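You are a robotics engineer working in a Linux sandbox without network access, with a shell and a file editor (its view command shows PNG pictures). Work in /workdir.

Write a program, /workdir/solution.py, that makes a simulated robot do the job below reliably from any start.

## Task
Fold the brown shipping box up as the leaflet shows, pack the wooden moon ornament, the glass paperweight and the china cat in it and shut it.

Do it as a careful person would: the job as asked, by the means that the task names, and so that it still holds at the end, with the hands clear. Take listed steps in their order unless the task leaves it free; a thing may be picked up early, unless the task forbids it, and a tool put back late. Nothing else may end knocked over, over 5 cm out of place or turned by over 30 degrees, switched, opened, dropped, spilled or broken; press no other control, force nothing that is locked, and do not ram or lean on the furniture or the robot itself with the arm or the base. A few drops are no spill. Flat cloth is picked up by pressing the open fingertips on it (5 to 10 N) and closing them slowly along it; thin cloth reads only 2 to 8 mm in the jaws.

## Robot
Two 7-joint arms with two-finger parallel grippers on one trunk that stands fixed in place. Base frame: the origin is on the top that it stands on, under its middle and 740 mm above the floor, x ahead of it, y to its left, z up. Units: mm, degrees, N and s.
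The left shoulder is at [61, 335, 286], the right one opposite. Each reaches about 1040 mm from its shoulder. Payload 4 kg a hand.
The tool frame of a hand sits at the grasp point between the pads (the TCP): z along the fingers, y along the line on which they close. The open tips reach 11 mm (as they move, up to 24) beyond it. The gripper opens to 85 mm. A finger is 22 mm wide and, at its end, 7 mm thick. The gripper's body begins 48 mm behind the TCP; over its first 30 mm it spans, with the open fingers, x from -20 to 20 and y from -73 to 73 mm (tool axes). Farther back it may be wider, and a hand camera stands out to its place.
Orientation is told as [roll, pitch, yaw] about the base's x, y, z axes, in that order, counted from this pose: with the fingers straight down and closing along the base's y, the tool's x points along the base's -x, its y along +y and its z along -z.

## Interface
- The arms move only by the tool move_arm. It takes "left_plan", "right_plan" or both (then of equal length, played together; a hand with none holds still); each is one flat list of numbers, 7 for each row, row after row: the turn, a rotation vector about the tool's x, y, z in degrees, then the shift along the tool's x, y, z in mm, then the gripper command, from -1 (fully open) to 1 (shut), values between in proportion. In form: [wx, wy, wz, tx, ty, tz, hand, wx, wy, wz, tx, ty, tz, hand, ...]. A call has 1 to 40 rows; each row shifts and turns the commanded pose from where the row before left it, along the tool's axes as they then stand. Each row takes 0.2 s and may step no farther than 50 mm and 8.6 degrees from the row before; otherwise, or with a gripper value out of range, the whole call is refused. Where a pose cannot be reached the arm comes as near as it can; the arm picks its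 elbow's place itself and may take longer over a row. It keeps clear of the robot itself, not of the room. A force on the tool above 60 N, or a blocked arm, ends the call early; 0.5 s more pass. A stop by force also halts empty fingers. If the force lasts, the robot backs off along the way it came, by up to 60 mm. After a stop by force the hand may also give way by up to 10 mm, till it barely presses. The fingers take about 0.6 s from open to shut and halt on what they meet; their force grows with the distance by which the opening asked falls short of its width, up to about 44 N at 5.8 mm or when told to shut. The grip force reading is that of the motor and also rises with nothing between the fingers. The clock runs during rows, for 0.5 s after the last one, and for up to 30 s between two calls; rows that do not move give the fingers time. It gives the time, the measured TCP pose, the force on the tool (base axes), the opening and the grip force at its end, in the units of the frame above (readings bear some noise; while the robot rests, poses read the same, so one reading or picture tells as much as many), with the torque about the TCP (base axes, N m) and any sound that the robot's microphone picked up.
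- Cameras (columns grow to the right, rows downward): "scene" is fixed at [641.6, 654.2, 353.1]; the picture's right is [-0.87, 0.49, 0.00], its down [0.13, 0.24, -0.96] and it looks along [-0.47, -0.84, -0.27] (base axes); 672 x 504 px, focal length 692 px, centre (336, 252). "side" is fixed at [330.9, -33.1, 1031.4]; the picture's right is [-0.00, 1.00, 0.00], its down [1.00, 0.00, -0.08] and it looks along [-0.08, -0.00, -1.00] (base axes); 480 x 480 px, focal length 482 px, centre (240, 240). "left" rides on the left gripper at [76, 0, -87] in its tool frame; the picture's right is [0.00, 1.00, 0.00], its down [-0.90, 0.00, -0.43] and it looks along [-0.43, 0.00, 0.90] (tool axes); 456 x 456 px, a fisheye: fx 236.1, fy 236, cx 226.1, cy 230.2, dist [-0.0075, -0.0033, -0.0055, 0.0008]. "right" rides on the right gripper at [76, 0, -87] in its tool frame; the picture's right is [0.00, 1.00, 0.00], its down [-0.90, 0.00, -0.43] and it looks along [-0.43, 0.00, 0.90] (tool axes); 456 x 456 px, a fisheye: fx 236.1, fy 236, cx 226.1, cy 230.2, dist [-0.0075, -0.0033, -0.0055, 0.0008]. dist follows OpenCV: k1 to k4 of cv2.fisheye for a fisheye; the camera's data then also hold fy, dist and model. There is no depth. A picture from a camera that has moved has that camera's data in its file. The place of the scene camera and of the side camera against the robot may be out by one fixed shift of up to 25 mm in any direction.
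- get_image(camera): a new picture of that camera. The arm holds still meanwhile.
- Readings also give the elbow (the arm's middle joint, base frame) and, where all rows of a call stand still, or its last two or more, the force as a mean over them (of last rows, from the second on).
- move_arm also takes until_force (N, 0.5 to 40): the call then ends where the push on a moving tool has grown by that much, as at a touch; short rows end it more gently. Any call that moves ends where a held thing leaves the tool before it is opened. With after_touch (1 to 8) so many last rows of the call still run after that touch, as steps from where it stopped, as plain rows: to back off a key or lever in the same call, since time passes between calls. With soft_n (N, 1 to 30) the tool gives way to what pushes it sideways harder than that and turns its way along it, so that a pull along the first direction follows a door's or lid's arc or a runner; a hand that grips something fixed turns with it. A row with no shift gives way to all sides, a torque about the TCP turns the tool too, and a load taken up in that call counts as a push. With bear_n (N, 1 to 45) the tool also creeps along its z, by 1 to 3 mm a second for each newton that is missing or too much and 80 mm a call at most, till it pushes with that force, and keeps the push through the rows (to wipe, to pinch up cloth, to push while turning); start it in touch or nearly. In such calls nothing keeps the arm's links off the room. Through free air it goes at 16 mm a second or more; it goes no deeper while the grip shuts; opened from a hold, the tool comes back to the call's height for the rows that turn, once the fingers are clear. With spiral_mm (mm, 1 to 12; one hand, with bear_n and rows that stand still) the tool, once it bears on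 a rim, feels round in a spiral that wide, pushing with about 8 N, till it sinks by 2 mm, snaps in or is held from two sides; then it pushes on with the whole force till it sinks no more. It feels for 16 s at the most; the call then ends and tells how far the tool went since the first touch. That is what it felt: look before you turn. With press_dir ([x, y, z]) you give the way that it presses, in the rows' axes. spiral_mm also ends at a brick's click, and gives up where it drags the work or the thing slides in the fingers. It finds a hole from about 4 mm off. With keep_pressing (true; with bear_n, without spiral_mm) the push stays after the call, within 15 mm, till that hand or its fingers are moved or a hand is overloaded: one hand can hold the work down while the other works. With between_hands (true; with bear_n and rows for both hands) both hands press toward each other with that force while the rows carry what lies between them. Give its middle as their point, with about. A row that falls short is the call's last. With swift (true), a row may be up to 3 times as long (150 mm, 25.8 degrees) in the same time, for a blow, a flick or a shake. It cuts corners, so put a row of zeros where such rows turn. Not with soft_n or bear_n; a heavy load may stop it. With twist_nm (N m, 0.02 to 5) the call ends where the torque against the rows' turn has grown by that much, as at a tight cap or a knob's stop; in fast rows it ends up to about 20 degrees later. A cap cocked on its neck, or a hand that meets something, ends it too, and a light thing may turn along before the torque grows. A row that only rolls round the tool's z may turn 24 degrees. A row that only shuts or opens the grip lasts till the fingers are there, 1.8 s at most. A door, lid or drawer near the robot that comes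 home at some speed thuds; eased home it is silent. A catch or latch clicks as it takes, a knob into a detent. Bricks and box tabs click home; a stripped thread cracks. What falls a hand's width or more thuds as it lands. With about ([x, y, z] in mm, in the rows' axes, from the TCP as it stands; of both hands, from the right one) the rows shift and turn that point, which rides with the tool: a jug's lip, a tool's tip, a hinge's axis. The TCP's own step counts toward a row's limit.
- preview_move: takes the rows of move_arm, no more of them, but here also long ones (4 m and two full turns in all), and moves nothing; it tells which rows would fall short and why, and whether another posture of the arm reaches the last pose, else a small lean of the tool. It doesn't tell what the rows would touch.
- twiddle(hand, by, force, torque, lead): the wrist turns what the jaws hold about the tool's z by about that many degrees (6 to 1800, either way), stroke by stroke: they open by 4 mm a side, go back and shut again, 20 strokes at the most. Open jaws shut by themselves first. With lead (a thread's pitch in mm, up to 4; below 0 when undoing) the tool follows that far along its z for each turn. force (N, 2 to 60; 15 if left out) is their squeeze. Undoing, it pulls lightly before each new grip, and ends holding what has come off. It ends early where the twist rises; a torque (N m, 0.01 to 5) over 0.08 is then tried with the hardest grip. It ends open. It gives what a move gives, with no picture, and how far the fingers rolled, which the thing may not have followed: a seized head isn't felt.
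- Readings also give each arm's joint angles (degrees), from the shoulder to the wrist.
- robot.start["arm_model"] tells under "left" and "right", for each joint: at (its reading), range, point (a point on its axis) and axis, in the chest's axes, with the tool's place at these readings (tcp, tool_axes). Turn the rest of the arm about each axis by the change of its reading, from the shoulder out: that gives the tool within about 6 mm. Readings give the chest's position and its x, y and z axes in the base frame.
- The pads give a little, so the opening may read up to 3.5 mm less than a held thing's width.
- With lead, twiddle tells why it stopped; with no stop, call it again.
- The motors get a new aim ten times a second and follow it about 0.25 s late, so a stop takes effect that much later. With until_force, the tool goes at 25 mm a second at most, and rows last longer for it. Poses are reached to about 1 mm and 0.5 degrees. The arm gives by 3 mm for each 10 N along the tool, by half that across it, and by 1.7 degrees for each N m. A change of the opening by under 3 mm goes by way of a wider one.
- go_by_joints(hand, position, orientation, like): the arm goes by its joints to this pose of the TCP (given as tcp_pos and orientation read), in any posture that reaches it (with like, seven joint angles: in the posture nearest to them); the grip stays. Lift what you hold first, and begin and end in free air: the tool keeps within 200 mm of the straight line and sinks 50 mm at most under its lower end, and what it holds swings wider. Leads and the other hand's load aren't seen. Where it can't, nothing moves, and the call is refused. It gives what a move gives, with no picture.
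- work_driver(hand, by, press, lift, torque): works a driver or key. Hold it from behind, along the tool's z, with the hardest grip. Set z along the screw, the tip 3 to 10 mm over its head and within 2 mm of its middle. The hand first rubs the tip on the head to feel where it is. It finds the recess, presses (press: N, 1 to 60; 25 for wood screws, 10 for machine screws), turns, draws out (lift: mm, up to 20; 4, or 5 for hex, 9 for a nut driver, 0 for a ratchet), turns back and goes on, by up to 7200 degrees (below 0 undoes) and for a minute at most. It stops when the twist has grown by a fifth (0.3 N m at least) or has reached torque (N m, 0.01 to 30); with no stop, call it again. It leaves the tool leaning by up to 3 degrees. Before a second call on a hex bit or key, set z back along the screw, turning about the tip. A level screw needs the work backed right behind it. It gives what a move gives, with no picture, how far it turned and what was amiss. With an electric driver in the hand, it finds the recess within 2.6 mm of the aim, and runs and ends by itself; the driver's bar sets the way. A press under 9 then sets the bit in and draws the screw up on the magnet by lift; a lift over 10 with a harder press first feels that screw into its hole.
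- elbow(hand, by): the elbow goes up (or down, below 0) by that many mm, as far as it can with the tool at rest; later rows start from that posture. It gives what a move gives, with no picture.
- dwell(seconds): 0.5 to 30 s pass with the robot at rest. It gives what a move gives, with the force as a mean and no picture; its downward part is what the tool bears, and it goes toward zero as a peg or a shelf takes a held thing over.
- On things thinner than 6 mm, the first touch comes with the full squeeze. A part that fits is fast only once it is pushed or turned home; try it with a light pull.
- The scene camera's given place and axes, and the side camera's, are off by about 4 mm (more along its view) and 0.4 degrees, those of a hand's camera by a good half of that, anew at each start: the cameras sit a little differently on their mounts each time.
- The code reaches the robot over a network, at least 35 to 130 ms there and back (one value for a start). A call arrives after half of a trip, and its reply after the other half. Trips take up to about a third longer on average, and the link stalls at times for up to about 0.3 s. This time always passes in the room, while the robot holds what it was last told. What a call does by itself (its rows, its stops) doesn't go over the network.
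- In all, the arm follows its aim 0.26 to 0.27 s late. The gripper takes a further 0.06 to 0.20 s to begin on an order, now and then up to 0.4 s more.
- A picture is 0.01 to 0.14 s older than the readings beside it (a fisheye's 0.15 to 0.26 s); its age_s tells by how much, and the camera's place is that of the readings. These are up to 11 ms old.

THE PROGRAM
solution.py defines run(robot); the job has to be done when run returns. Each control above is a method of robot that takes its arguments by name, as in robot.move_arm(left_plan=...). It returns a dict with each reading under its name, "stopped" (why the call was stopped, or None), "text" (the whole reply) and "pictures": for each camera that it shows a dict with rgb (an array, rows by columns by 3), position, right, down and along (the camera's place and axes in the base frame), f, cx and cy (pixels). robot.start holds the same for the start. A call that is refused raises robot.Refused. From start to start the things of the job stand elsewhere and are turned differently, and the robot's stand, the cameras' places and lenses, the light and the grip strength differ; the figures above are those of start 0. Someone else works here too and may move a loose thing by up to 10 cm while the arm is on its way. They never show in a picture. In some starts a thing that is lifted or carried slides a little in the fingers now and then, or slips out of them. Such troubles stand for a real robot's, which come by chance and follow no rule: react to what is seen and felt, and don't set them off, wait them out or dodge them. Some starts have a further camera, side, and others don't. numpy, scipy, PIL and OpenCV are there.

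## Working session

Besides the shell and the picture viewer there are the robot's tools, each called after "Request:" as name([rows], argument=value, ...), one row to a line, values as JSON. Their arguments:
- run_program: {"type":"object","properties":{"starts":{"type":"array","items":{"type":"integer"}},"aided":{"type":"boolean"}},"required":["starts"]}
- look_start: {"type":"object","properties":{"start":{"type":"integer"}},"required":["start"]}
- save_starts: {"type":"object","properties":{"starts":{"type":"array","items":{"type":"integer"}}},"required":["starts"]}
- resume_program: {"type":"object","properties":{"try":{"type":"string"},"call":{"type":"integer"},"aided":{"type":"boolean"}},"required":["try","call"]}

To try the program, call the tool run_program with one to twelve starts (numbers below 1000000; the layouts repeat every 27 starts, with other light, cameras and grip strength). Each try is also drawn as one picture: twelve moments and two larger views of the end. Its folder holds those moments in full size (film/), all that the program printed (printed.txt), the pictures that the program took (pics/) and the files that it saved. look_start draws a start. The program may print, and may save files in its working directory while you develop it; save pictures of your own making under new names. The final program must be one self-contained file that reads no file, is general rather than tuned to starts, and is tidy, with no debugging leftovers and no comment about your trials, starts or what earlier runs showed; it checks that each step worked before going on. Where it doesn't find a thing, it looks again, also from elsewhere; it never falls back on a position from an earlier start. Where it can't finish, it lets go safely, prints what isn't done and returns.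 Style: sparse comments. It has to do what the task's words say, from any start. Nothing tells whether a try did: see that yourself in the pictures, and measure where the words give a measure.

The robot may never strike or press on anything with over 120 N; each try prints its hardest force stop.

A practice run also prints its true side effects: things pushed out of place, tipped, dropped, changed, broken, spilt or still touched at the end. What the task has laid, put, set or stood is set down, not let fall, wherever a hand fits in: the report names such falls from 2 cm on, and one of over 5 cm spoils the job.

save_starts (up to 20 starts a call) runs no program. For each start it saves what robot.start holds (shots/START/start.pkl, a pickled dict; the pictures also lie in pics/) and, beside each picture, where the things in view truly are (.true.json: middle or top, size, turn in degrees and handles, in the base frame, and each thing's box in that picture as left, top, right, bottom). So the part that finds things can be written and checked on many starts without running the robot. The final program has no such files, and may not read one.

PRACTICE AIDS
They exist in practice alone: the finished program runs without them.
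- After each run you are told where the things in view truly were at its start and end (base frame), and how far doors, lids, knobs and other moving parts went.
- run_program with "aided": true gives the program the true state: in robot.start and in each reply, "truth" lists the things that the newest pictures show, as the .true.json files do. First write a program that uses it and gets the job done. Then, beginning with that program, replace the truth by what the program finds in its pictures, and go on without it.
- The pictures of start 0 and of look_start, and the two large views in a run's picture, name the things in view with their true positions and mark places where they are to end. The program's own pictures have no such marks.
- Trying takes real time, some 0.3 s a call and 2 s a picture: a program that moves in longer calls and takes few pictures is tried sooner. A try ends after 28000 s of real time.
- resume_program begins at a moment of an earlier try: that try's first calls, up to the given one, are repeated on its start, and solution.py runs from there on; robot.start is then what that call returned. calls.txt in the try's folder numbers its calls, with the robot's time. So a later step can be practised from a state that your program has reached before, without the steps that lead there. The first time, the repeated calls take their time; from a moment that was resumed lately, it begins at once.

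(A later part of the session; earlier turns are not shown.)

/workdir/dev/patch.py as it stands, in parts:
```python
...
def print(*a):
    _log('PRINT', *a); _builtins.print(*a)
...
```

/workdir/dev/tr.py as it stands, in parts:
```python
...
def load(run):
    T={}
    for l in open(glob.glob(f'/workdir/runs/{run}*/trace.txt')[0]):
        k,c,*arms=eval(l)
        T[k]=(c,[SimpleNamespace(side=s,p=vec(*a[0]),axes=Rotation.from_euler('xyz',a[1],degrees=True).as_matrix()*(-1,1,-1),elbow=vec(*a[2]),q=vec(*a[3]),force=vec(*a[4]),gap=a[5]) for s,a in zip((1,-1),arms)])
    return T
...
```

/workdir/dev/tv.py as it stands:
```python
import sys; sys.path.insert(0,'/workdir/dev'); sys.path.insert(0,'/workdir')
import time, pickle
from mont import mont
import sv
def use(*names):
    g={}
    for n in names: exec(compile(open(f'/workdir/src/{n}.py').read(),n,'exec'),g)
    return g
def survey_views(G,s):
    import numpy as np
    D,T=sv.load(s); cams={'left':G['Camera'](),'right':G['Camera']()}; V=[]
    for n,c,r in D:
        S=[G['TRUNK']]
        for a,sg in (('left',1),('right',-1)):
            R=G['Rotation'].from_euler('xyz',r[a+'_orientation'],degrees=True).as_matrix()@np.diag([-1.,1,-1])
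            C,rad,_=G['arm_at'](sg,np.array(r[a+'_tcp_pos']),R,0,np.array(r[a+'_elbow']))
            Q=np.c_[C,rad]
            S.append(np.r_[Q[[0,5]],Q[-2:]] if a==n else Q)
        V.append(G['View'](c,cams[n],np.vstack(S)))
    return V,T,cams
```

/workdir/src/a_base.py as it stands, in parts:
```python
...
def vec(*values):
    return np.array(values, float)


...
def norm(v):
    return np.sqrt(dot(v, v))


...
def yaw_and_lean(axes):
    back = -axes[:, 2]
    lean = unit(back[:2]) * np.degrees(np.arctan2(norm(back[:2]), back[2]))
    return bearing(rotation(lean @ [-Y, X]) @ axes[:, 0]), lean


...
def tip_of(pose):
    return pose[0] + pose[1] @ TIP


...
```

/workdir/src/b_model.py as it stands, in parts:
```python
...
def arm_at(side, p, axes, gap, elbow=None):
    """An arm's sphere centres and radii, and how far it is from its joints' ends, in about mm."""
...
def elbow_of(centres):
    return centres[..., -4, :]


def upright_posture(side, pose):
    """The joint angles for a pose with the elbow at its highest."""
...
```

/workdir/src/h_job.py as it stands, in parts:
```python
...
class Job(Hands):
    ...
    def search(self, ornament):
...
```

Request:
resume_program(try="077_start93", call=516, aided=true)

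```text
start 93: the program ran to its end; ended at 972 s after 144 calls; force stops 1, the hardest at 60 N; side effects: none; picture: runs/080_start93/film.png
truly, at the start (base frame, mm): brown shipping box middle [106.0, -154.0, 2.0], turned 179.0 degrees; wooden moon ornament middle [295.0, -585.0, 14.0], turned 103.0 degrees; brown shipping box inside top [106.0, -156.0, 3.0], turned 179.0 degrees; glass paperweight middle [135.0, -581.0, 16.0], turned -175.0 degrees; china cat middle [49.0, -558.0, 14.0], turned -64.0 degrees; wide tower middle [145.0, -820.0, 47.0], turned -90.0 degrees; model tree middle [65.0, -820.0, 22.0], turned -90.0 degrees; large dome middle [65.0, -895.0, 30.0], turned -90.0 degrees; short tower middle [145.0, -895.0, 28.0], turned -90.0 degrees; small dome middle [-15.0, -895.0, 26.0], turned -90.0 degrees; large dome middle [65.0, -970.0, 30.0], turned -90.0 degrees; tall tower middle [225.0, -895.0, 39.0], turned -90.0 degrees; small dome middle [-15.0, -970.0, 26.0], turned -90.0 degrees; leaflet middle [391.0, -297.0, 133.0], turned -94.0 degrees; leaflet middle [424.0, -960.0, 133.0], turned -90.0 degrees; brown shipping box lid flap middle [103.0, -437.0, 2.0], turned to 0.0 degrees (shut 90.0, open 0.0)
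truly, at the end (base frame, mm): brown shipping box middle [334.0, 177.0, 2.0], turned 140.0 degrees; wooden moon ornament middle [295.0, -585.0, 14.0], turned 103.0 degrees; brown shipping box inside top [333.0, 176.0, 3.0], turned 140.0 degrees; glass paperweight middle [135.0, -581.0, 16.0], turned -175.0 degrees; china cat middle [49.0, -558.0, 14.0], turned -64.0 degrees; brown shipping box inner wall middle [405.0, 261.0, 61.0], turned to -1.3 degrees (shut 90.0, open 0.0); brown shipping box right front ear middle [325.0, 276.0, 24.0], turned to 97.6 degrees (shut 90.0, open 0.0); brown shipping box right side middle [259.0, 241.0, 24.0], turned to 90.7 degrees (shut 90.0, open 0.0); brown shipping box wall top middle [405.0, 261.0, 35.0], turned to 49.3 degrees (shut 90.0, open 0.0); brown shipping box lid flap middle [152.0, -39.0, 2.0], turned to 0.1 degrees (shut 90.0, open 0.0); brown shipping box front wall middle [395.0, 248.0, 17.0], turned to 42.4 degrees (shut 90.0, open 0.0); brown shipping box lid middle [209.0, 29.0, 2.0], turned to -0.0 degrees (shut 90.0, open 0.0); brown shipping box right back ear middle [229.0, 166.0, 24.0], turned to 83.6 degrees (shut 90.0, open 0.0); brown shipping box left front ear middle [437.0, 188.0, 25.0], turned to 87.2 degrees (shut 90.0, open 0.0); brown shipping box right lid wing middle [126.0, 96.0, 14.0], turned to 46.0 degrees (shut 90.0, open 0.0); brown shipping box left side middle [410.0, 113.0, 24.0], turned to 87.9 degrees (shut 90.0, open 0.0)
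truly, parts that move: brown shipping box lid flap turns from 90 (shut) to 0 (open) degrees: 0 at the start, -0.1 to 0.3 on the way, 0.1 at the end; brown shipping box left lid wing turns from 90 (shut) to 0 (open) degrees: 0 at the start, 0 to 108.4 on the way, 47.3 at the end; brown shipping box lid turns from 90 (shut) to 0 (open) degrees: 0 at the start, -0.4 to 0.4 on the way, -0 at the end; brown shipping box left back ear turns from 90 (shut) to 0 (open) degrees: 0 at the start, -40.4 to 151.9 on the way, 86.5 at the end; brown shipping box back wall turns from 90 (shut) to 0 (open) degrees: -0 at the start, -0.7 to 0.4 on the way, 0 at the end; brown shipping box left front ear turns from 90 (shut) to 0 (open) degrees: -0 at the start, -40.5 to 152.9 on the way, 87.2 at the end; brown shipping box right lid wing turns from 90 (shut) to 0 (open) degrees: 0 at the start, 0 to 88.3 on the way, 46 at the end; brown shipping box left side turns from 90 (shut) to 0 (open) degrees: 0 at the start, 0 to 149.6 on the way, 87.9 at the end
Looking again, as the box was moved.
While lifting the lid: stopped in row 1 (left hand): the arm was blocked (upper arm on something outside); the commanded pose is now the measured one.
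While lifting the lid: the fingers missed the flap.
While lifting the lid: the fingers missed the flap.
While lifting the lid: the fingers missed the flap.
While lifting the lid: the fingers missed the flap.
TROUBLE repeated tries failed
```

```bash
cd /workdir; ls -d runs/07[7-9]* runs/08* | tail -4; grep -n "packed_at\|1.1 \* arm.opening\|33 + abs\|def play\|def elbows_along" src/*.py | cut -c1-140; head -12 runs/080_start93/log.txt | cut -c1-230; sed -n '514,518p' runs/077_start93/calls.txt; grep -E "swing|STOP" runs/080_start93/log.txt | cut -c1-160 | head
```

```text
runs/077_start96
runs/078_start13
runs/079_start1
runs/080_start93
src/b_model.py:154:def elbows_along(side, joints, path):
src/d_room.py:10:    return [SimpleNamespace(**dict(zip(keys, values)), place=None, packed_at=None) for values in (
src/e_robot.py:60:    def play(self, paths, rest=2, **options):
src/g_steps.py:610:        others = [other.packed_at for other in job.ornaments if other.packed_at]
src/g_steps.py:618:            self.ornament.packed_at = x, y
src/g_steps.py:619:        return bool(self.ornament.packed_at)
src/h_job.py:17:        z, end = (33 + abs(way.lean) / 7, TIP) if self.pinch else (3 + abs(way.lean) / 5.5, OPEN_TIP)
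src/h_job.py:56:    def play(self, paths, rest=2, **options):
src/h_job.py:191:                             if ornament.place and not ornament.packed_at and ornament is not but])
src/h_job.py:258:            if arm.carrying or not arm.pressing and arm.gap > 1.1 * arm.opening + 1:
#516 0s options step=lifting the lid least=0 now=0 best=() 
#516 0s plan step=lifting the lid plan={score=12.2 margin=17.7 side=1 work={x=35 yaw=180 tilt=0} help={spot=(-35,-20) yaw=180 lean=(-20,0)}} 
#522 812s locate box=[326 172 140.0 RS=96 LS=90 RFE=105 LFE=93 RBE=87 LBE=88 FW=93 WT=87 IW=90 FL=101 RW=49 LW=45] share=0.52 TRUE [332 178 140.0 RS=91 LS=88 RFE=98 LFE=87 RBE=84 LBE=86 FW=42 WT=49 IW=-1 RW=46 LW=47]
#522 812s PRINT Looking again, as the box was moved.
#533 823s locate box=[334 178 139.8 RS=94 LS=90 RFE=105 LFE=93 RBE=87 LBE=89 FW=95 WT=87 IW=90 FL=100 RW=49 LW=47] share=0.60 TRUE [332 178 140.0 RS=91 LS=88 RFE=98 LFE=87 RBE=84 LBE=86 FW=42 WT=49 IW=-1 RW=46 LW=47]
#533 823s options step=lifting the lid least=0 now=0 best=() 
#533 823s plan step=lifting the lid plan={score=12.8 margin=20.0 side=-1 work={x=0 yaw=0 tilt=-14} help={spot=(0,-20) yaw=270 lean=(14,-14)}} 
#552 842s locate box=[334 178 139.8 RS=93 LS=92 RFE=105 LFE=93 RBE=87 LBE=88 FW=96 WT=87 IW=90 FL=101 RW=50 LW=47] share=0.58 TRUE [332 178 140.0 RS=91 LS=88 RFE=98 LFE=87 RBE=84 LBE=86 FW=42 WT=49 IW=-1 RW=46 LW=47]
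#554 844s swing arm=left row=1 of=7 off=82 
#556 846s elbow left hand out of reach, approached as far as the arm can: row 1
#556 846s swing arm=left row=1 of=6 off=82 
#558 848s elbow left hand out of reach, approached as far as the arm can: row 1
514 794.1 s move_arm
515 794.2 s get_image
516 794.4 s get_image
517 799.8 s preview_move
518 803.1 s move_arm
#554 844s swing arm=left row=1 of=7 off=82 
#556 846s swing arm=left row=1 of=6 off=82 
#558 848s swing arm=left row=1 of=5 off=82 
#560 850s swing arm=left row=1 of=4 off=82 
#561 851s swing arm=left row=1 of=2 off=54.4 
#562 852s STOP stopped in row 1 (left hand): the arm was blocked (upper arm on something outside); the commanded pose is now the measured one
#577 871s swing arm=left row=1 of=7 off=72 
#579 873s swing arm=left row=1 of=6 off=72 
#581 874s swing arm=left row=1 of=5 off=72 
#583 876s swing arm=left row=1 of=4 off=72 
```

```bash
cd /workdir/dev; python3 - <<'E'
from tr import *
T=load('080_start93')
for k in range(548,566):
    if k in T:
        c,arms=T[k]; x=arms[0]; print(k,c,x.p,yaw_and_lean(x.axes)[0].round(),yaw_and_lean(x.axes)[1],'F',x.force,'q',x.q,'elbow',x.elbow,'off',x.elbow-elbow_of(arm_at(x.side,x.p,x.axes,0)[0]))
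import pickle
R=pickle.load(open('/workdir/runs/077_start93/room.pkl','rb')); th=R['things'].astype(float)*2-R['off']
G=use('a_base','b_model','c_sight','d_room'); room=G['Room'](); print(room.ground[0,0],th.shape)
F=G['Field'](th,room.ground[0,0],10); print(F(vec(*[(280,y,636) for y in range(330,480,20)])[None]), F(vec(*[(280,y,400) for y in range(330,480,20)])[None]))
E
grep -E "plan step|FAILED|PRINT" ../runs/080_start93/log.txt | cut -c1-190
```

```text
548 move_arm [343. 199. 154.] 35.0 [-1. 18.] F [ 0. -0. -0.] q [ 11.  12.   4. 131. -31.  38. -17.] elbow [143. 318. 699.] off [-2. -1.  1.]
550 move_arm [345. 203. 132.] 50.0 [-2. 20.] F [0. 1. 1.] q [  9.  16.   5. 133. -39.  35. -20.] elbow [174. 318. 692.] off [ 0. -4.  1.]
554 move_arm [346. 203.  39.] 50.0 [-2. 20.] F [-0.  1.  0.] q [ -5.  34. -12. 138. -66.  14.  10.] elbow [290. 355. 636.] off [ 3. 43. -4.]
555 move_arm [346. 202.  36.] 50.0 [-2. 20.] F [ 1. -0. -1.] q [ -6.  34. -14. 138. -68.  13.  12.] elbow [294. 359. 633.] off [ 3. 48. -4.]
556 elbow [346. 202.  36.] 50.0 [-2. 20.] F [ 0.  0. -1.] q [ -6.  34. -14. 138. -68.  13.  12.] elbow [294. 359. 633.] off [ 3. 47. -4.]
557 move_arm [346. 202.  33.] 50.0 [-2. 20.] F [ 0. -0.  0.] q [ -6.  35. -14. 138. -69.  12.  13.] elbow [298. 362. 631.] off [ 5. 51. -5.]
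558 elbow [346. 202.  33.] 50.0 [-2. 20.] F [0. 0. 1.] q [ -6.  35. -14. 138. -69.  12.  13.] elbow [298. 362. 631.] off [ 5. 51. -5.]
559 move_arm [346. 202.  30.] 50.0 [-2. 20.] F [ 0. -0.  1.] q [ -8.  36. -16. 138. -70.  11.  14.] elbow [307. 368. 623.] off [ 8. 58. -9.]
560 elbow [346. 202.  29.] 50.0 [-2. 20.] F [ 0. -1. -0.] q [ -8.  36. -16. 138. -70.  11.  15.] elbow [304. 370. 626.] off [ 6. 59. -6.]
561 move_arm [346. 202.  29.] 50.0 [-2. 20.] F [-0.  0.  2.] q [ -8.  36. -17. 138. -71.  10.  15.] elbow [302. 371. 626.] off [ 3. 60. -6.]
562 move_arm [348. 200.  30.] 49.0 [-3. 19.] F [ 0.  0. -1.] q [ -9.  36. -20. 138. -74.   7.  18.] elbow [304. 378. 630.] off [ 8. 72. -4.]
563 move_arm [349. 201.  70.] 49.0 [-3. 19.] F [0. 0. 0.] q [  3.  26.  -4. 137. -57.  21.  -0.] elbow [246. 326. 662.] off [ 1. 14. -2.]
564 move_arm [349. 200. 132.] 49.0 [-3. 19.] F [1. 0. 0.] q [ 11.  15.   6. 133. -40.  34. -20.] elbow [172. 314. 692.] off [ 1. -4. -0.]
[ -250. -1000.     0.] (95, 201, 70)
[[ 80.  60.  40.  20.   0. -20. -30. -30.]] [[110.  90.  70.  50.  30.  10.   0.   0.]]
#516 0s plan step=lifting the lid plan={score=12.2 margin=17.7 side=1 work={x=35 yaw=180 tilt=0} help={spot=(-35,-20) yaw=180 lean=(-20,0)}} 
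#522 812s PRINT Looking again, as the box was moved.
#533 823s plan step=lifting the lid plan={score=12.8 margin=20.0 side=-1 work={x=0 yaw=0 tilt=-14} help={spot=(0,-20) yaw=270 lean=(14,-14)}} 
#562 852s PRINT While lifting the lid: stopped in row 1 (left hand): the arm was blocked (upper arm on something outside); the commanded pose is now the measured one.
#566 855s FAILED lifting the lid [336 177 139.6 RS=93 LS=92 RFE=105 LFE=93 RBE=87 LBE=88 FW=98 WT=87 IW=90 FL=102 RW=50 LW=48] TRUE [334 177 140.0 RS=91 LS=88 RFE=98 LFE=87 RBE=84 LBE=86 FW=
#566 855s plan step=lifting the lid plan={score=14.9 margin=20.0 side=-1 work={x=0 yaw=180 tilt=-14} help={spot=(0,-20) yaw=270 lean=(14,-14)}} 
#593 889s PRINT While lifting the lid: the fingers missed the flap.
#598 894s FAILED lifting the lid [333 177 139.4 RS=95 LS=91 RFE=105 LFE=93 RBE=87 LBE=89 FW=102 WT=87 IW=90 FL=103 RW=50 LW=48] TRUE [334 177 140.0 RS=91 LS=88 RFE=98 LFE=87 RBE=84 LBE=86 FW
#598 894s plan step=lifting the lid plan={score=15.4 margin=20.0 side=-1 work={x=0 yaw=180 tilt=14} help={spot=(0,-20) yaw=270 lean=(-0,-20)}} 
#616 918s PRINT While lifting the lid: the fingers missed the flap.
#621 922s FAILED lifting the lid [333 176 139.5 RS=95 LS=91 RFE=106 LFE=93 RBE=87 LBE=89 FW=105 WT=87 IW=90 FL=106 RW=51 LW=48] TRUE [334 177 140.0 RS=91 LS=88 RFE=98 LFE=87 RBE=84 LBE=86 FW
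#621 922s plan step=lifting the lid plan={score=14.4 margin=20.0 side=-1 work={x=-35 yaw=180 tilt=-14} help={spot=(0,-20) yaw=270 lean=(-0,-20)}} 
#636 944s PRINT While lifting the lid: the fingers missed the flap.
#641 948s FAILED lifting the lid [333 177 139.6 RS=96 LS=90 RFE=106 LFE=93 RBE=87 LBE=90 FW=104 WT=87 IW=90 FL=106 RW=52 LW=47] TRUE [334 177 140.0 RS=91 LS=88 RFE=98 LFE=87 RBE=84 LBE=86 FW
#641 948s plan step=lifting the lid plan={score=13.9 margin=20.0 side=-1 work={x=35 yaw=180 tilt=-14} help={spot=(35,-20) yaw=270 lean=(-0,-20)}} 
#655 968s PRINT While lifting the lid: the fingers missed the flap.
#660 972s FAILED lifting the lid [334 176 139.3 RS=93 LS=92 RFE=106 LFE=94 RBE=87 LBE=91 FW=106 WT=87 IW=90 FL=110 RW=51 LW=47] TRUE [334 177 140.0 RS=91 LS=88 RFE=98 LFE=87 RBE=84 LBE=86 FW
#660 972s PRINT TROUBLE repeated tries failed
```

```bash
cd /workdir/dev; cat > so.py <<'E'
"""sideways elbow offset against the bend of the upright posture"""
from tr import *
import re
from collections import defaultdict
S=defaultdict(list)
for d in sorted(sum([glob.glob(f'/workdir/runs/{p}*') for p in sys.argv[1:]],[])):
    run=d.split('/')[-1]; T=load(run); L=[(int(l.split()[0][1:]),'slide' if ' slide ' in l else 'carry' if ' carry ' in l else 'lift' if 'lifting' in l else 'step') for l in open(d+'/log.txt') if re.search(' (plan|slide|carry) ',l)]
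    M={}
    for k,(c,arms) in T.items():
        s=[(n,l) for n,l in L if n<=k]
        if c=='move_arm' and s:
            for b in arms:
                if tip_of((b.p,b.axes))[2]<55 or s[-1][1]=='lift' and b.gap<8 and b.gap>1:
                    top=elbow_of(arm_at(b.side,b.p,b.axes,0)[0]); bend=abs(upright_posture(b.side,(b.p,b.axes))[5])
                    m=M.setdefault((s[-1],b.side),[999,0]); m[0]=min(m[0],bend); m[1]=max(m[1],norm(b.elbow-top))
    for ((n,l),_),m in M.items(): S[l].append(m)
for l,v in S.items():
    v=np.array(v); print(l)
    for a,b in zip((0,10,15,20,25,30,40,55),(10,15,20,25,30,40,55,200)):
        w=v[(v[:,0]>=a)&(v[:,0]<b),1]
        if len(w): print('  ',a,b,len(w),np.percentile(w,(50,90,97,100)))
E
python3 so.py 073 075 076 077
```

```text
slide
   0 10 1 [21. 21. 21. 21.]
   10 15 7 [172. 208. 210. 211.]
   15 20 39 [32. 66. 82. 90.]
   20 25 35 [ 25.  66. 124. 155.]
   25 30 52 [ 18.  64.  99. 126.]
   30 40 87 [ 20.  71. 102. 135.]
   40 55 32 [18. 33. 58. 99.]
   55 200 5 [ 12.  66.  91. 102.]
step
   0 10 24 [ 32.  42. 335. 336.]
   10 15 47 [ 27.  58.  67. 332.]
   15 20 153 [ 23.  53. 115. 152.]
   20 25 252 [ 18.  41.  68. 106.]
   25 30 243 [18. 34. 42. 47.]
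   30 40 285 [18. 30. 42. 57.]
   40 55 144 [13. 27. 35. 47.]
   55 200 31 [13. 31. 35. 44.]
lift
   10 15 2 [ 79. 126. 135. 138.]
   15 20 5 [ 9. 70. 82. 87.]
   20 25 18 [26. 45. 53. 55.]
   25 30 16 [14. 36. 46. 50.]
   30 40 23 [17. 35. 61. 62.]
   40 55 7 [12. 22. 24. 25.]
   55 200 2 [9. 9. 9. 9.]
carry
   0 10 2 [8. 8. 8. 8.]
   10 15 3 [ 70. 243. 274. 287.]
   15 20 38 [18. 38. 58. 63.]
   20 25 35 [15. 43. 74. 89.]
   25 30 29 [ 19.  46.  72. 143.]
   30 40 21 [17. 27. 42. 58.]
   40 55 9 [12. 16. 20. 21.]
```

```bash
cd /workdir; ls; wc -l src/*.py; cat build.py; ls dev; ls runs | tail -20
```

```text
build.py
dev
last.sh
layouts.png
lg.sh
m1.png
m2.png
mont.py
pics
res.sh
runs
shots
solution.py
src
start0
xl.sh
xp.sh
   145 src/a_base.py
   191 src/b_model.py
   216 src/c_sight.py
   161 src/d_room.py
   131 src/e_robot.py
   332 src/f_plan.py
   792 src/g_steps.py
   388 src/h_job.py
  2356 total
"""python3 build.py [dev] -> solution.py"""
import sys, glob
text = '\n\n'.join(open(f).read().rstrip('\n') + '\n' for f in sorted(glob.glob('/workdir/src/*.py')))
for extra in sys.argv[1:]:
    text += open(f'/workdir/dev/{extra}.py').read()
open('/workdir/solution.py', 'w').write(text)
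compile(text, 'solution.py', 'exec')
print(len(text.split('\n')), 'lines')
cam.py
dr.py
dump.py
e.py
e1.py
e10.py
e11.py
e12.py
e13.py
e14.py
e15.py
e16.py
e17.py
e2.py
e3.py
e4.py
e5.py
e6.py
e7.py
e8.py
e9.py
ed.py
ik.py
layouts.py
lf.py
lib0.py
lib1.py
lk.py
lo.py
me.py
mk.sh
mock.py
oc.py
oe.py
of.py
og.py
ops.py
ops2.py
patch.py
plot.py
po.py
prof.py
resume.py
rm.py
sb.py
so.py
st.py
sv.py
sw.py
sw2.py
t1.py
t10.py
t11.py
t12.py
t13.py
t2.py
t3.py
t4.py
t5.py
t6.py
t7.py
t8.py
t9.py
tb.py
tr.py
tv.py
why.py
x1.py
x2.py
x_elbow.py
076_start80
076_start81
076_start82
076_start83
076_start84
077_start85
077_start86
077_start87
077_start88
077_start89
077_start90
077_start91
077_start92
077_start93
077_start94
077_start95
077_start96
078_start13
079_start1
080_start93
```

```bash
cd /workdir; cat src/a_base.py src/b_model.py
```

```text
"""Folds a mailer box up from its flat blank, packs three ornaments in it and shuts it.

Units: mm, degrees, N, s. A pose is (TCP position, tool axes). The box's own frame has its
origin under the middle of its floor, with the lid toward +y.
"""
import re
from collections import Counter
from contextlib import suppress
from functools import cached_property
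from itertools import product
from types import SimpleNamespace

import cv2
import numpy as np
from scipy import ndimage
from scipy.sparse.csgraph import connected_components, dijkstra
from scipy.spatial import cKDTree
from scipy.spatial.transform import Rotation

X, Y, UP = np.eye(3)
TIP = 23.8 * UP
OPEN_TIP = 10.5 * UP
WIDE = 85


class Trouble(Exception):
    """A step can't go on."""


# Geometry

def vec(*values):
    return np.array(values, float)


def dot(a, b):
    return np.einsum('...i,...i', a, b)


def norm(v):
    return np.sqrt(dot(v, v))


def unit(v):
    return v / np.maximum(norm(v), 1e-9)[..., None]


def sind(angle):
    return np.sin(np.radians(angle))


def cosd(angle):
    return np.cos(np.radians(angle))


def wrap(angle):
    return (angle + 180) % 360 - 180


def bearing(v):
    return np.degrees(np.arctan2(v[..., 1], v[..., 0]))


def toward(angle, length=1):
    return vec(cosd(angle), sind(angle)) * length


def rotation(vectors):
    return Rotation.from_rotvec(np.radians(vectors).reshape(-1, 3)).as_matrix().reshape(*vectors.shape, 3)


def turn(axis, angle):
    return rotation(np.multiply.outer(angle, axis))


def twist(a, b):
    """The rotation vector from axes a to axes b, in a."""
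    return Rotation.from_matrix(a.T @ b).as_rotvec(degrees=True)


def down(yaw, lean=(0, 0)):
    """Tool axes with the fingers down, the camera toward yaw and the wrist leaning toward lean."""
    return rotation(np.asarray(lean, float) @ [Y, -X]) @ turn(UP, yaw) * (1, -1, -1)


def yaw_and_lean(axes):
    back = -axes[:, 2]
    lean = unit(back[:2]) * np.degrees(np.arctan2(norm(back[:2]), back[2]))
    return bearing(rotation(lean @ [-Y, X]) @ axes[:, 0]), lean


def reach_to(point, yaw, lean=(0, 0), edge=(0, 0), end=TIP):
    """The pose that puts the fingers' end, or the spot `edge` beside its middle, at a point."""
    axes = down(yaw, lean)
    return vec(*point) - axes @ (end + down(yaw).T @ vec(*edge, 0)), axes


def tip_of(pose):
    return pose[0] + pose[1] @ TIP


def shifted(pose, by):
    return pose[0] + by, pose[1]


def raised_to(pose, height):
    return shifted(pose, UP * max(0, height - tip_of(pose)[2]))


def stacked(poses):
    return np.array([p for p, _ in poses]), np.array([axes for _, axes in poses])


def between(start, poses, step=45, spin=8):
    """Poses at short steps along straight lines of the fingertips."""
    path = []
    for pose in poses:
        a, b, change = tip_of(start), tip_of(pose), twist(start[1], pose[1])
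        count = int(max(norm(b - a) / step, norm(change) / spin) + .999) or 1
        for k in np.arange(1, count + 1) / count:
            axes = start[1] @ rotation(change * k)
            path.append((a + (b - a) * k - axes @ TIP, axes))
        start = pose
    return path


class Frame:
    """An upright frame on the table."""

    def __init__(self, x, y, yaw):
        self.place, self.origin, self.yaw, self.axes = vec(x, y, yaw), vec(x, y, 0), yaw, turn(UP, yaw)

    def point(self, p):
        return self.origin + np.asarray(p, float) @ self.axes.T

    def local(self, p):
        return (p - self.origin) @ self.axes

    def pose(self, pose):
        return self.point(pose[0]), self.axes @ pose[1]

    def inner(self, x, y, yaw):
        return Frame(*self.point([x, y, 0])[:2], self.yaw + yaw)


# The box

def both_sides(half):
    return half + [(-x, y) for x, y in reversed(half)]


def cut_pattern():
    """Each panel's parent, a point of its crease, its outward direction and its flat outline."""
    panels = {
        'floor': (None, (0, 0), (0, 1), both_sides([(99, -76.5), (99, 76.5)])),
        'front': ('floor', (0, -76.5), (0, -1), both_sides([(100.5, -121.5), (100.5, -76.5)])),
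        'rim': ('front', (0, -121.5), (0, -1), both_sides([(98, -128.2), (98, -121.5)])),
        'inner': ('rim', (0, -128.2), (0, -1), both_sides([(38, -171), (40, -174), (68, -174), (71, -171), (94, -171), (96, -128.2)])),
        'back': ('floor', (0, 76.5), (0, 1), both_sides([(100.5, 76.5), (100.5, 121.5)])),
        'lid': ('back', (0, 121.5), (0, 1), both_sides([(95.5, 121.5), (95.5, 264.6)])),
        'flap': ('lid', (0, 264.6), (0, 1), both_sides([(91, 264.6), (78.2, 302.7)])),
    }
    for s, tag in ((1, '+'), (-1, '-')):
        for name, parent, crease, outward, outline in (
                ('side', 'floor', (99, 0), (1, 0), [(99, -74.5), (144.5, -74.5), (144.5, 74.5), (99, 74.5)]),
                ('front ear', 'side' + tag, (0, -73.5), (0, -1),
                 [(102, -73.5), (102, -131.3), (132, -131.3), (142.7, -112), (142.7, -73.5)]),
                ('back ear', 'side' + tag, (0, 73.2), (0, 1),
                 [(102, 73.2), (142.6, 73.2), (142.6, 108), (132, 126.5), (102, 126.5)]),
                ('wing', 'lid', (94.6, 0), (1, 0),
                 [(94.6, 127), (108.5, 136), (122.5, 151.5), (131.7, 170), (131.7, 245.3), (94.6, 259.5)])):
            panels[name + tag] = (parent, (s * crease[0], crease[1]), (s * outward[0], outward[1]),
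                                  [(s * x, y) for x, y in outline])
    return panels


def along_outline(outline, spacing):
    """Evenly spread points of an outline at half the card's thickness, and the directions there."""
    points, tangents = [], []
    corners = [vec(x, y, 1.5) for x, y in outline]
    for a, b in zip(corners, corners[1:] + corners[:1]):
        count = max(1, round(norm(b - a) / spacing))
        points += [a + (b - a) * (k + .5) / count for k in range(count)]
        tangents += [unit(b - a)] * count
    return np.array(points), np.array(tangents)


def closed_outline(outline, spacing):
    corners = [vec(x, y, 1.5) for x, y in outline]
    return np.vstack([np.linspace(a, b, int(norm(b - a) / spacing) + 1, endpoint=False)
                      for a, b in zip(corners, corners[1:] + corners[:1])])


PANELS = cut_pattern()
EDGES = {name: along_outline(panel[3], 7) for name, panel in PANELS.items()}
OUTLINES = {name: closed_outline(panel[3], 16) for name, panel in PANELS.items()}


class Box(Frame):
    """The box's place and the angles of its creases (0 is flat)."""

    def __init__(self, x, y, yaw, angles=None):
        super().__init__(x, y, yaw)
        self.angles = dict.fromkeys(PANELS, 0.) | (angles or {})

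    def folded(self, angles):
        return Box(*self.place, self.angles | angles)

    def moved(self, place):
        return Box(*place, self.angles)

    def panels(self):
        """For each panel, the turn and shift that take it from the flat blank to where it is."""
        placed = {None: (self.axes, self.origin)}
        for name, (parent, crease, outward, _) in PANELS.items():
            axes, origin = placed[parent]
            fold, pivot = turn(np.cross(vec(*outward, 0), UP), self.angles[name]), vec(*crease, 1.5)
            placed[name] = axes @ fold, origin + axes @ (pivot - fold @ pivot)
        del placed[None]
        return placed

    def outlines(self):
        return {name: OUTLINES[name] @ axes.T + origin for name, (axes, origin) in self.panels().items()}

    def patches(self):
        """For each panel, points on its edges and its face."""
        return [np.vstack([outline, (2 * outline[::2] + outline.mean(0)) / 3, (outline[::4] + 2 * outline.mean(0)) / 3])
                for outline in self.outlines().values()]

    def cloud(self):
        return np.vstack(self.patches())

    def raised(self):
        points = self.cloud()
        return points[points[:, 2] > 8]


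# The robot, as spheres

UPPER_ARM, FOREARM, WRIST = 420.8, 314.4, 309.5
SHOULDERS = {1: vec(60, 330, 286), -1: vec(60, -330, 286)}
ARM_RADII = vec(48, 48, 50, 54, 52, 52, 52)


def hand_spheres(gap):
    """Rows of x, y, z and radius in the tool frame, up to the wrist."""
    k = gap / WIDE
    finger = [(0, gap / 2 + 3 * k, 14 - 13 * k, 11), (0, 3 + 47 * k, -4 - 14 * k, 13),
              (0, 14 + 36 * k, -30 - 10 * k, 21), (0, 36 + 14 * k, -63, 23), (55, 25, -160, 26)]
    middle = [(0, 0, -74, 30), (0, 0, -110, 43), (0, 0, -150, 46), (80, 0, -90, 26),
              (0, 0, -200, 48), (0, 0, -255, 50), (0, 0, -WRIST, 54)]
    return np.array(finger + [(x, -y, z, r) for x, y, z, r in finger] + middle)


def hand_at(p, axes, gap):
    spheres = hand_spheres(gap)
    return np.swapaxes(p[..., None] + np.tensordot(axes, spheres[:, :3], (-1, -1)), -1, -2), spheres[:, 3]


def arm_at(side, p, axes, gap, elbow=None):
    """An arm's sphere centres and radii, and how far it is from its joints' ends, in about mm."""
    shoulder, along = SHOULDERS[side], axes[..., 2]
    wrist = p - WRIST * along
    span, out = norm(wrist - shoulder), unit(wrist - shoulder)
    across = unit(np.cross(UP, out))
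    if elbow is None:
        c = np.clip((UPPER_ARM ** 2 + span ** 2 - FOREARM ** 2) / (2 * UPPER_ARM * span), -1, 1)[..., None]
        elbow = shoulder + UPPER_ARM * (c * out + np.sqrt(1 - c * c) * np.cross(out, across))
    forearm = unit(wrist - elbow)
    bend_axis = np.cross(forearm, along)
    bend_axis = unit(bend_axis * np.sign(dot(bend_axis, across) + 1e-9)[..., None])
    roll = np.degrees(np.arccos(np.clip(-dot(bend_axis, axes[..., 1]), -1, 1)))
    bend = np.degrees(np.arccos(np.clip(dot(forearm, along), -1, 1)))
    slack = np.min([span - 251, 715 - span, 158 - roll, 2 * (115 - bend), 8 + bend * .7], axis=0)
    links = [wrist + (elbow - wrist) * k for k in (.25, .5, .75, 1)]
    links += [elbow + (shoulder - elbow) * k for k in (.22, .45, .7)]
    centres, radii = hand_at(p, axes, gap)
    return np.concatenate([centres, np.stack(links, -2)], -2), np.r_[radii, ARM_RADII], slack


def elbow_of(centres):
    return centres[..., -4, :]


def upright_posture(side, pose):
    """The joint angles for a pose with the elbow at its highest."""
    def angle(a, b, about):
        return np.degrees(np.arctan2(np.cross(a, b) @ about, a @ b))

    along, elbow = pose[1][:, 2], elbow_of(arm_at(side, *pose, 0)[0])
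    wrist = pose[0] - WRIST * along
    upper, fore, heading = unit(elbow - SHOULDERS[side]), unit(wrist - elbow), bearing(wrist - SHOULDERS[side])
    across = vec(*toward(heading + 90), 0)
    hinge = unit(np.cross(fore, along) * np.sign(np.cross(fore, along) @ across))
    return vec(-side * heading, angle(UP, upper, across), 0, angle(upper, fore, across),
               side * angle(across, hinge, fore), angle(fore, along, hinge), side * angle(hinge, -pose[1][:, 1], along))


def elbows_along(side, joints, path):
    """Where the elbow gets to along a path, given that the robot turns its joints as little as it can."""
    elbows = []
    for p, axes in path:
        for _ in range(2):
            hinges, points, frame = [], [SHOULDERS[side]], np.eye(3)
            for axis, angle, length in zip((-side * UP, *[Y, side * UP] * 3), joints, (0, 0, UPPER_ARM, 0, FOREARM, 0, WRIST)):
                hinges.append(frame @ axis)
                frame = frame @ turn(axis, angle)
                points.append(points[-1] + frame[:, 2] * length)
            rates = np.hstack([np.cross(hinges, points[-1] - points[:-1]) / WRIST, hinges]).T
            miss = np.r_[np.degrees(p - points[-1]) / WRIST, axes @ twist(frame * (-1, -1, 1), axes)]
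            joints = joints + np.linalg.pinv(rates, .01) @ miss
        elbows.append(points[3])
    return np.array(elbows)


def trunk_spheres():
    spheres = [(0, 0, z, 47) for z in (0, 25, 55)] + [(x, 0, 106, 28) for x in range(-90, 51, 20)]
    spheres += [(-.12 * (z - 100), 0, z, 30) for z in range(130, 720, 30)]
    for x, y, _ in SHOULDERS.values():
        spheres += [(x, y, z, 49 if z < 220 else 66) for z in range(0, 301, 25)]
    return np.array(spheres, float)


TRUNK = trunk_spheres()


def apart(a, a_radii, b, b_radii):
    """The least gap between two sets of spheres."""
    a, b = np.float32(a), np.float32(b)
    squares = a @ np.swapaxes(-2 * b, -1, -2) + (dot(a, a) + 1)[..., :, None] + dot(b, b)[..., None, :]
    return (np.sqrt(squares) - np.float32(a_radii[:, None] + b_radii)).min((-1, -2))


def arms_apart(a, a_radii, b, b_radii):
    """The gap between two arms, less the berth that the robot gives their links."""
    return apart(a, a_radii + 9 * (a_radii > 47), b, b_radii + 9 * (b_radii > 47))
```

```bash
cd /workdir; cat src/d_room.py
```

```text
# The ornaments

def rounded(length, width, rings):
    return np.array([(*toward(angle, size) * (length / 2, width / 2), z) for z, size in rings for angle in range(0, 360, 20)])


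def ornaments():
    """Their hulls, the turns after which they look alike, their spots in the box and their tints against the table's."""
    keys = 'name', 'width', 'hull', 'turns', 'slot', 'tinted'
    return [SimpleNamespace(**dict(zip(keys, values)), place=None, packed_at=None) for values in (
        ('wooden moon ornament', 48, vec(*product((-24, 24), (-24, 24), (0, 28))), 90, (-56, -14),
         lambda red, yellow: (red > .26) & (red < 1.2) & (yellow > .1) & (yellow < .9)),
        ('glass paperweight', 48, rounded(48, 48, ((0, 1), (10, 1), (22, .8), (30, .35))), 10, (56, -14),
         lambda red, yellow: (red > -.7) & (red < -.02) & (yellow < -.2)),
        ('china cat', 40, rounded(55, 40, ((0, .75), (12, 1), (22, .7), (27, .3))), 180, (0, 32),
         lambda red, yellow: (red > .06) & (red < .24) & (red - yellow > .055) & (yellow > -.08)))]


def disc(radius):
    reach = np.arange(-int(radius), int(radius) + 1)
    return (np.hypot(*np.meshgrid(reach, reach)) <= radius).astype(np.uint8)


def coloured_like(view, ornament):
    return cv2.morphologyEx(ornament.tinted(*view.tints(1)).astype(np.uint8), cv2.MORPH_OPEN, disc(1.5))


def find_ornament(views, ornament, box, allowed=None):
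    """The lone patch that is most like the ornament in colour and size: how like, and where it is."""
    cell = 4
    grid = table_grid(cell, 16)
    hits, seen = plan_view(views, [coloured_like(view, ornament) for view in views], grid)
    plain, _ = plan_view(views, [view.bare_table() | (view.silhouette(box) > 0) for view in views], grid)

    def share(count, inner, outer):
        window = disc(outer / cell).astype(np.float32)
        if inner:
            window -= np.pad(disc(inner / cell), int(outer / cell) - int(inner / cell))
        total, whole = (cv2.filter2D(a.astype(np.float32), -1, window) for a in (count, seen))
        return total / np.maximum(whole, .8 * window.sum())

    score = share(hits, 0, ornament.width / 2) * (.5 + .5 * share(plain, 44, 60)) - share(hits, 36, 48)
    if allowed:
        score[~allowed(grid)] = 0
    i, j = np.unravel_index(score.argmax(), score.shape)
    return score[i, j], Frame(*grid[i, j, :2], 0)


def fit_ornament(views, ornament, place):
    """Refines an ornament's place and turn by its outline. Also returns the share of it that shows its colour."""
    masks = [coloured_like(view, ornament) * view.clear for view in views]

    def overlap(state):
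        hull = Frame(*state).point(ornament.hull)
        shapes = [view.fill([cv2.convexHull(view.project(hull).astype(np.float32))[:, 0]]) * view.clear for view in views]
        inside, area = sum(np.count_nonzero(a & b) for a, b in zip(shapes, masks)), sum(map(np.count_nonzero, shapes))
        return inside - .4 * area, inside / max(area, 100)

    state = vec(*place.origin[:2], place.yaw)
    for size in (8, 4, 2, 2, 1, 1):
        state = max((state + vec(x, y, 0) * size for x, y in product((0, -1, 1), repeat=2)), key=overlap)
        turns = range(0, ornament.turns, 10) if size > 2 else (0, -2 * size, 2 * size)
        state = max((state + vec(0, 0, angle) for angle in turns), key=overlap)
    return overlap(state)[1], Frame(*state[:2], state[2] % ornament.turns)


# The room

def open_ground(view, box):
    """Where a picture shows the table or the flat blank, the size of that patch. Small ones may be gaps in print."""
    blank = cv2.dilate(view.silhouette(box), disc(6))
    patches = ndimage.label(cv2.morphologyEx(view.bare_table().astype(np.uint8) | blank, cv2.MORPH_OPEN, disc(4)))[0]
    return (patches > 0) * np.bincount(patches.ravel())[patches]


class Field:
    """Distances on a grid, laid out so that OpenCV can look up any points."""

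    def __init__(self, values, corner, cell):
        self.size, self.corner, self.cell = values.shape, corner.tolist(), cell
        self.sheet = np.float32(np.stack([values[:, :-1], np.diff(values, axis=1)], -1).swapaxes(0, 1).reshape(-1, self.size[2], 2))

    def __call__(self, points):
        rows = np.float32(points).reshape(-1, *points.shape[-2:])
        x, y, z = (np.clip((rows[..., k] - self.corner[k]) / self.cell, 0, self.size[k] - 1.01) for k in range(3))
        found = cv2.remap(self.sheet, z, np.floor(y) * self.size[0] + x, cv2.INTER_LINEAR)
        return (found[..., 0] + found[..., 1] * (y - np.floor(y))).reshape(points.shape[:-1])


class Room:
    """Where the table ends, and how far any point is from the things on it and from the robot's trunk.

    Until it is mapped, all the room counts as filled to the height of the tallest things.
    """
    CELL, TALLEST, REACH = 10, 270, 500

    def __init__(self):
        self.ground = table_grid(self.CELL, 0)
        self.axes = np.ix_(self.ground[:, 0, 0], self.ground[0, :, 1], np.arange(0., 700, self.CELL))
        self.trunk = self.distances(TRUNK)
        self.things = np.broadcast_to(self.axes[2] - self.TALLEST, self.trunk.shape)
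        self.rear = self.front = 0
        self.set_loose([])

    def distances(self, spheres):
        field = np.full([axis.size for axis in self.axes], 999, np.float32)
        for *centre, radius in spheres:
            squares = [np.float32(axis - c) ** 2 for axis, c in zip(self.axes, centre)]
            np.minimum(field, np.sqrt(sum(squares)) - np.float32(radius), field)
        return field

    def set_loose(self, spots):
        things = np.minimum(self.things, self.distances([(x, y, 8, 34) for x, y, _ in spots]))
        self.from_things, self.distance = (Field(values, self.ground[0, 0], self.CELL) for values in (things, np.minimum(things, self.trunk)))

    def map(self, views, box, spots):
        """Whatever isn't bare table is a thing, as tall as no picture disproves."""
        sizes = [open_ground(view, box) for view in views]
        hits, seen = plan_view(views, [size > 2500 for size in sizes], self.ground)
        bare = (hits > 0) & (hits >= .4 * seen)
        feet = [(vec(20, 0), 105), (vec(-60, 0), 80)] + [(shoulder, 105) for shoulder in SHOULDERS.values()]
        for place, radius in [(spot, 60) for spot in spots] + feet:
            bare |= norm(self.ground[..., :2] - place[:2]) < radius
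        specks = ndimage.label(~bare)[0]
        bare |= np.bincount(specks.ravel())[specks] < 14
        patches = ndimage.label(cv2.morphologyEx(bare.astype(np.uint8), cv2.MORPH_OPEN, disc(2)))[0]
        bare = patches == np.bincount(patches[patches > 0]).argmax()
        xs, ys, zs = (axis.ravel() for axis in self.axes)
        rears, fronts = (np.where(bare, sign * xs[:, None], 0).max(0)[np.abs(ys) < 380] for sign in (-1, 1))
        self.rear = -np.median(rears)
        self.front = max(np.median(fronts), np.percentile(fronts, 80) - 30) + self.CELL / 2
        wall_ahead = self.front > self.REACH

        inland = (xs < self.front - 35) & ((xs > self.rear + 35) | ~wall_ahead)
        blocked, levels = ~bare & inland[:, None], zs[zs <= self.TALLEST]
        clear, _ = plan_view(views, [size > 12000 for size in sizes], self.ground[blocked][:, None] + levels[:, None] * UP)
        solid, top = np.full((2, *bare.shape), -1.)
        solid[blocked] = np.where(clear.cumsum(1) <= (clear[:, :1] > 0), levels, 0).max(1)
        top[blocked] = np.where(clear == 0, levels, 0).max(1)
        heights = np.maximum(solid, ndimage.grey_opening(top, 7))
        # A leaflet's thin top overhangs its stand at both ends and hardly shows edge-on.
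        ridge = ndimage.maximum_filter(np.where(heights > 235, heights, -1), (3, 21))
        heights = np.where(ndimage.maximum_filter(heights, 3) > 145, np.maximum(heights, ridge), heights)
        heights[:, ~bare.any(0)] = np.inf
        if wall_ahead:
            heights[xs > self.front + self.CELL] = np.inf
        self.things = ndimage.distance_transform_edt(zs > heights[..., None]).astype(np.float32) * self.CELL
        # The elbows pick their own place, so they need more room from the walls.
        self.things -= np.float32(np.interp(zs, (450, 600), (0, 30)))
        self.set_loose(spots)

    def on_table(self, x):
        """How far this is from the table's nearer edge."""
        return np.minimum(self.front - x, x - self.rear)

    def margin(self, side, p, axes, gap):
        """How much room an arm has at these poses, and its spheres there."""
        centres, radii, slack = arm_at(side, p, axes, gap)
        gaps = self.distance(centres) - radii
        gaps[..., -4] -= norm((elbow_of(centres) - SHOULDERS[side])[..., :2]) / 10
        return np.minimum(gaps[..., :-1].min(-1), slack), centres, radii
```

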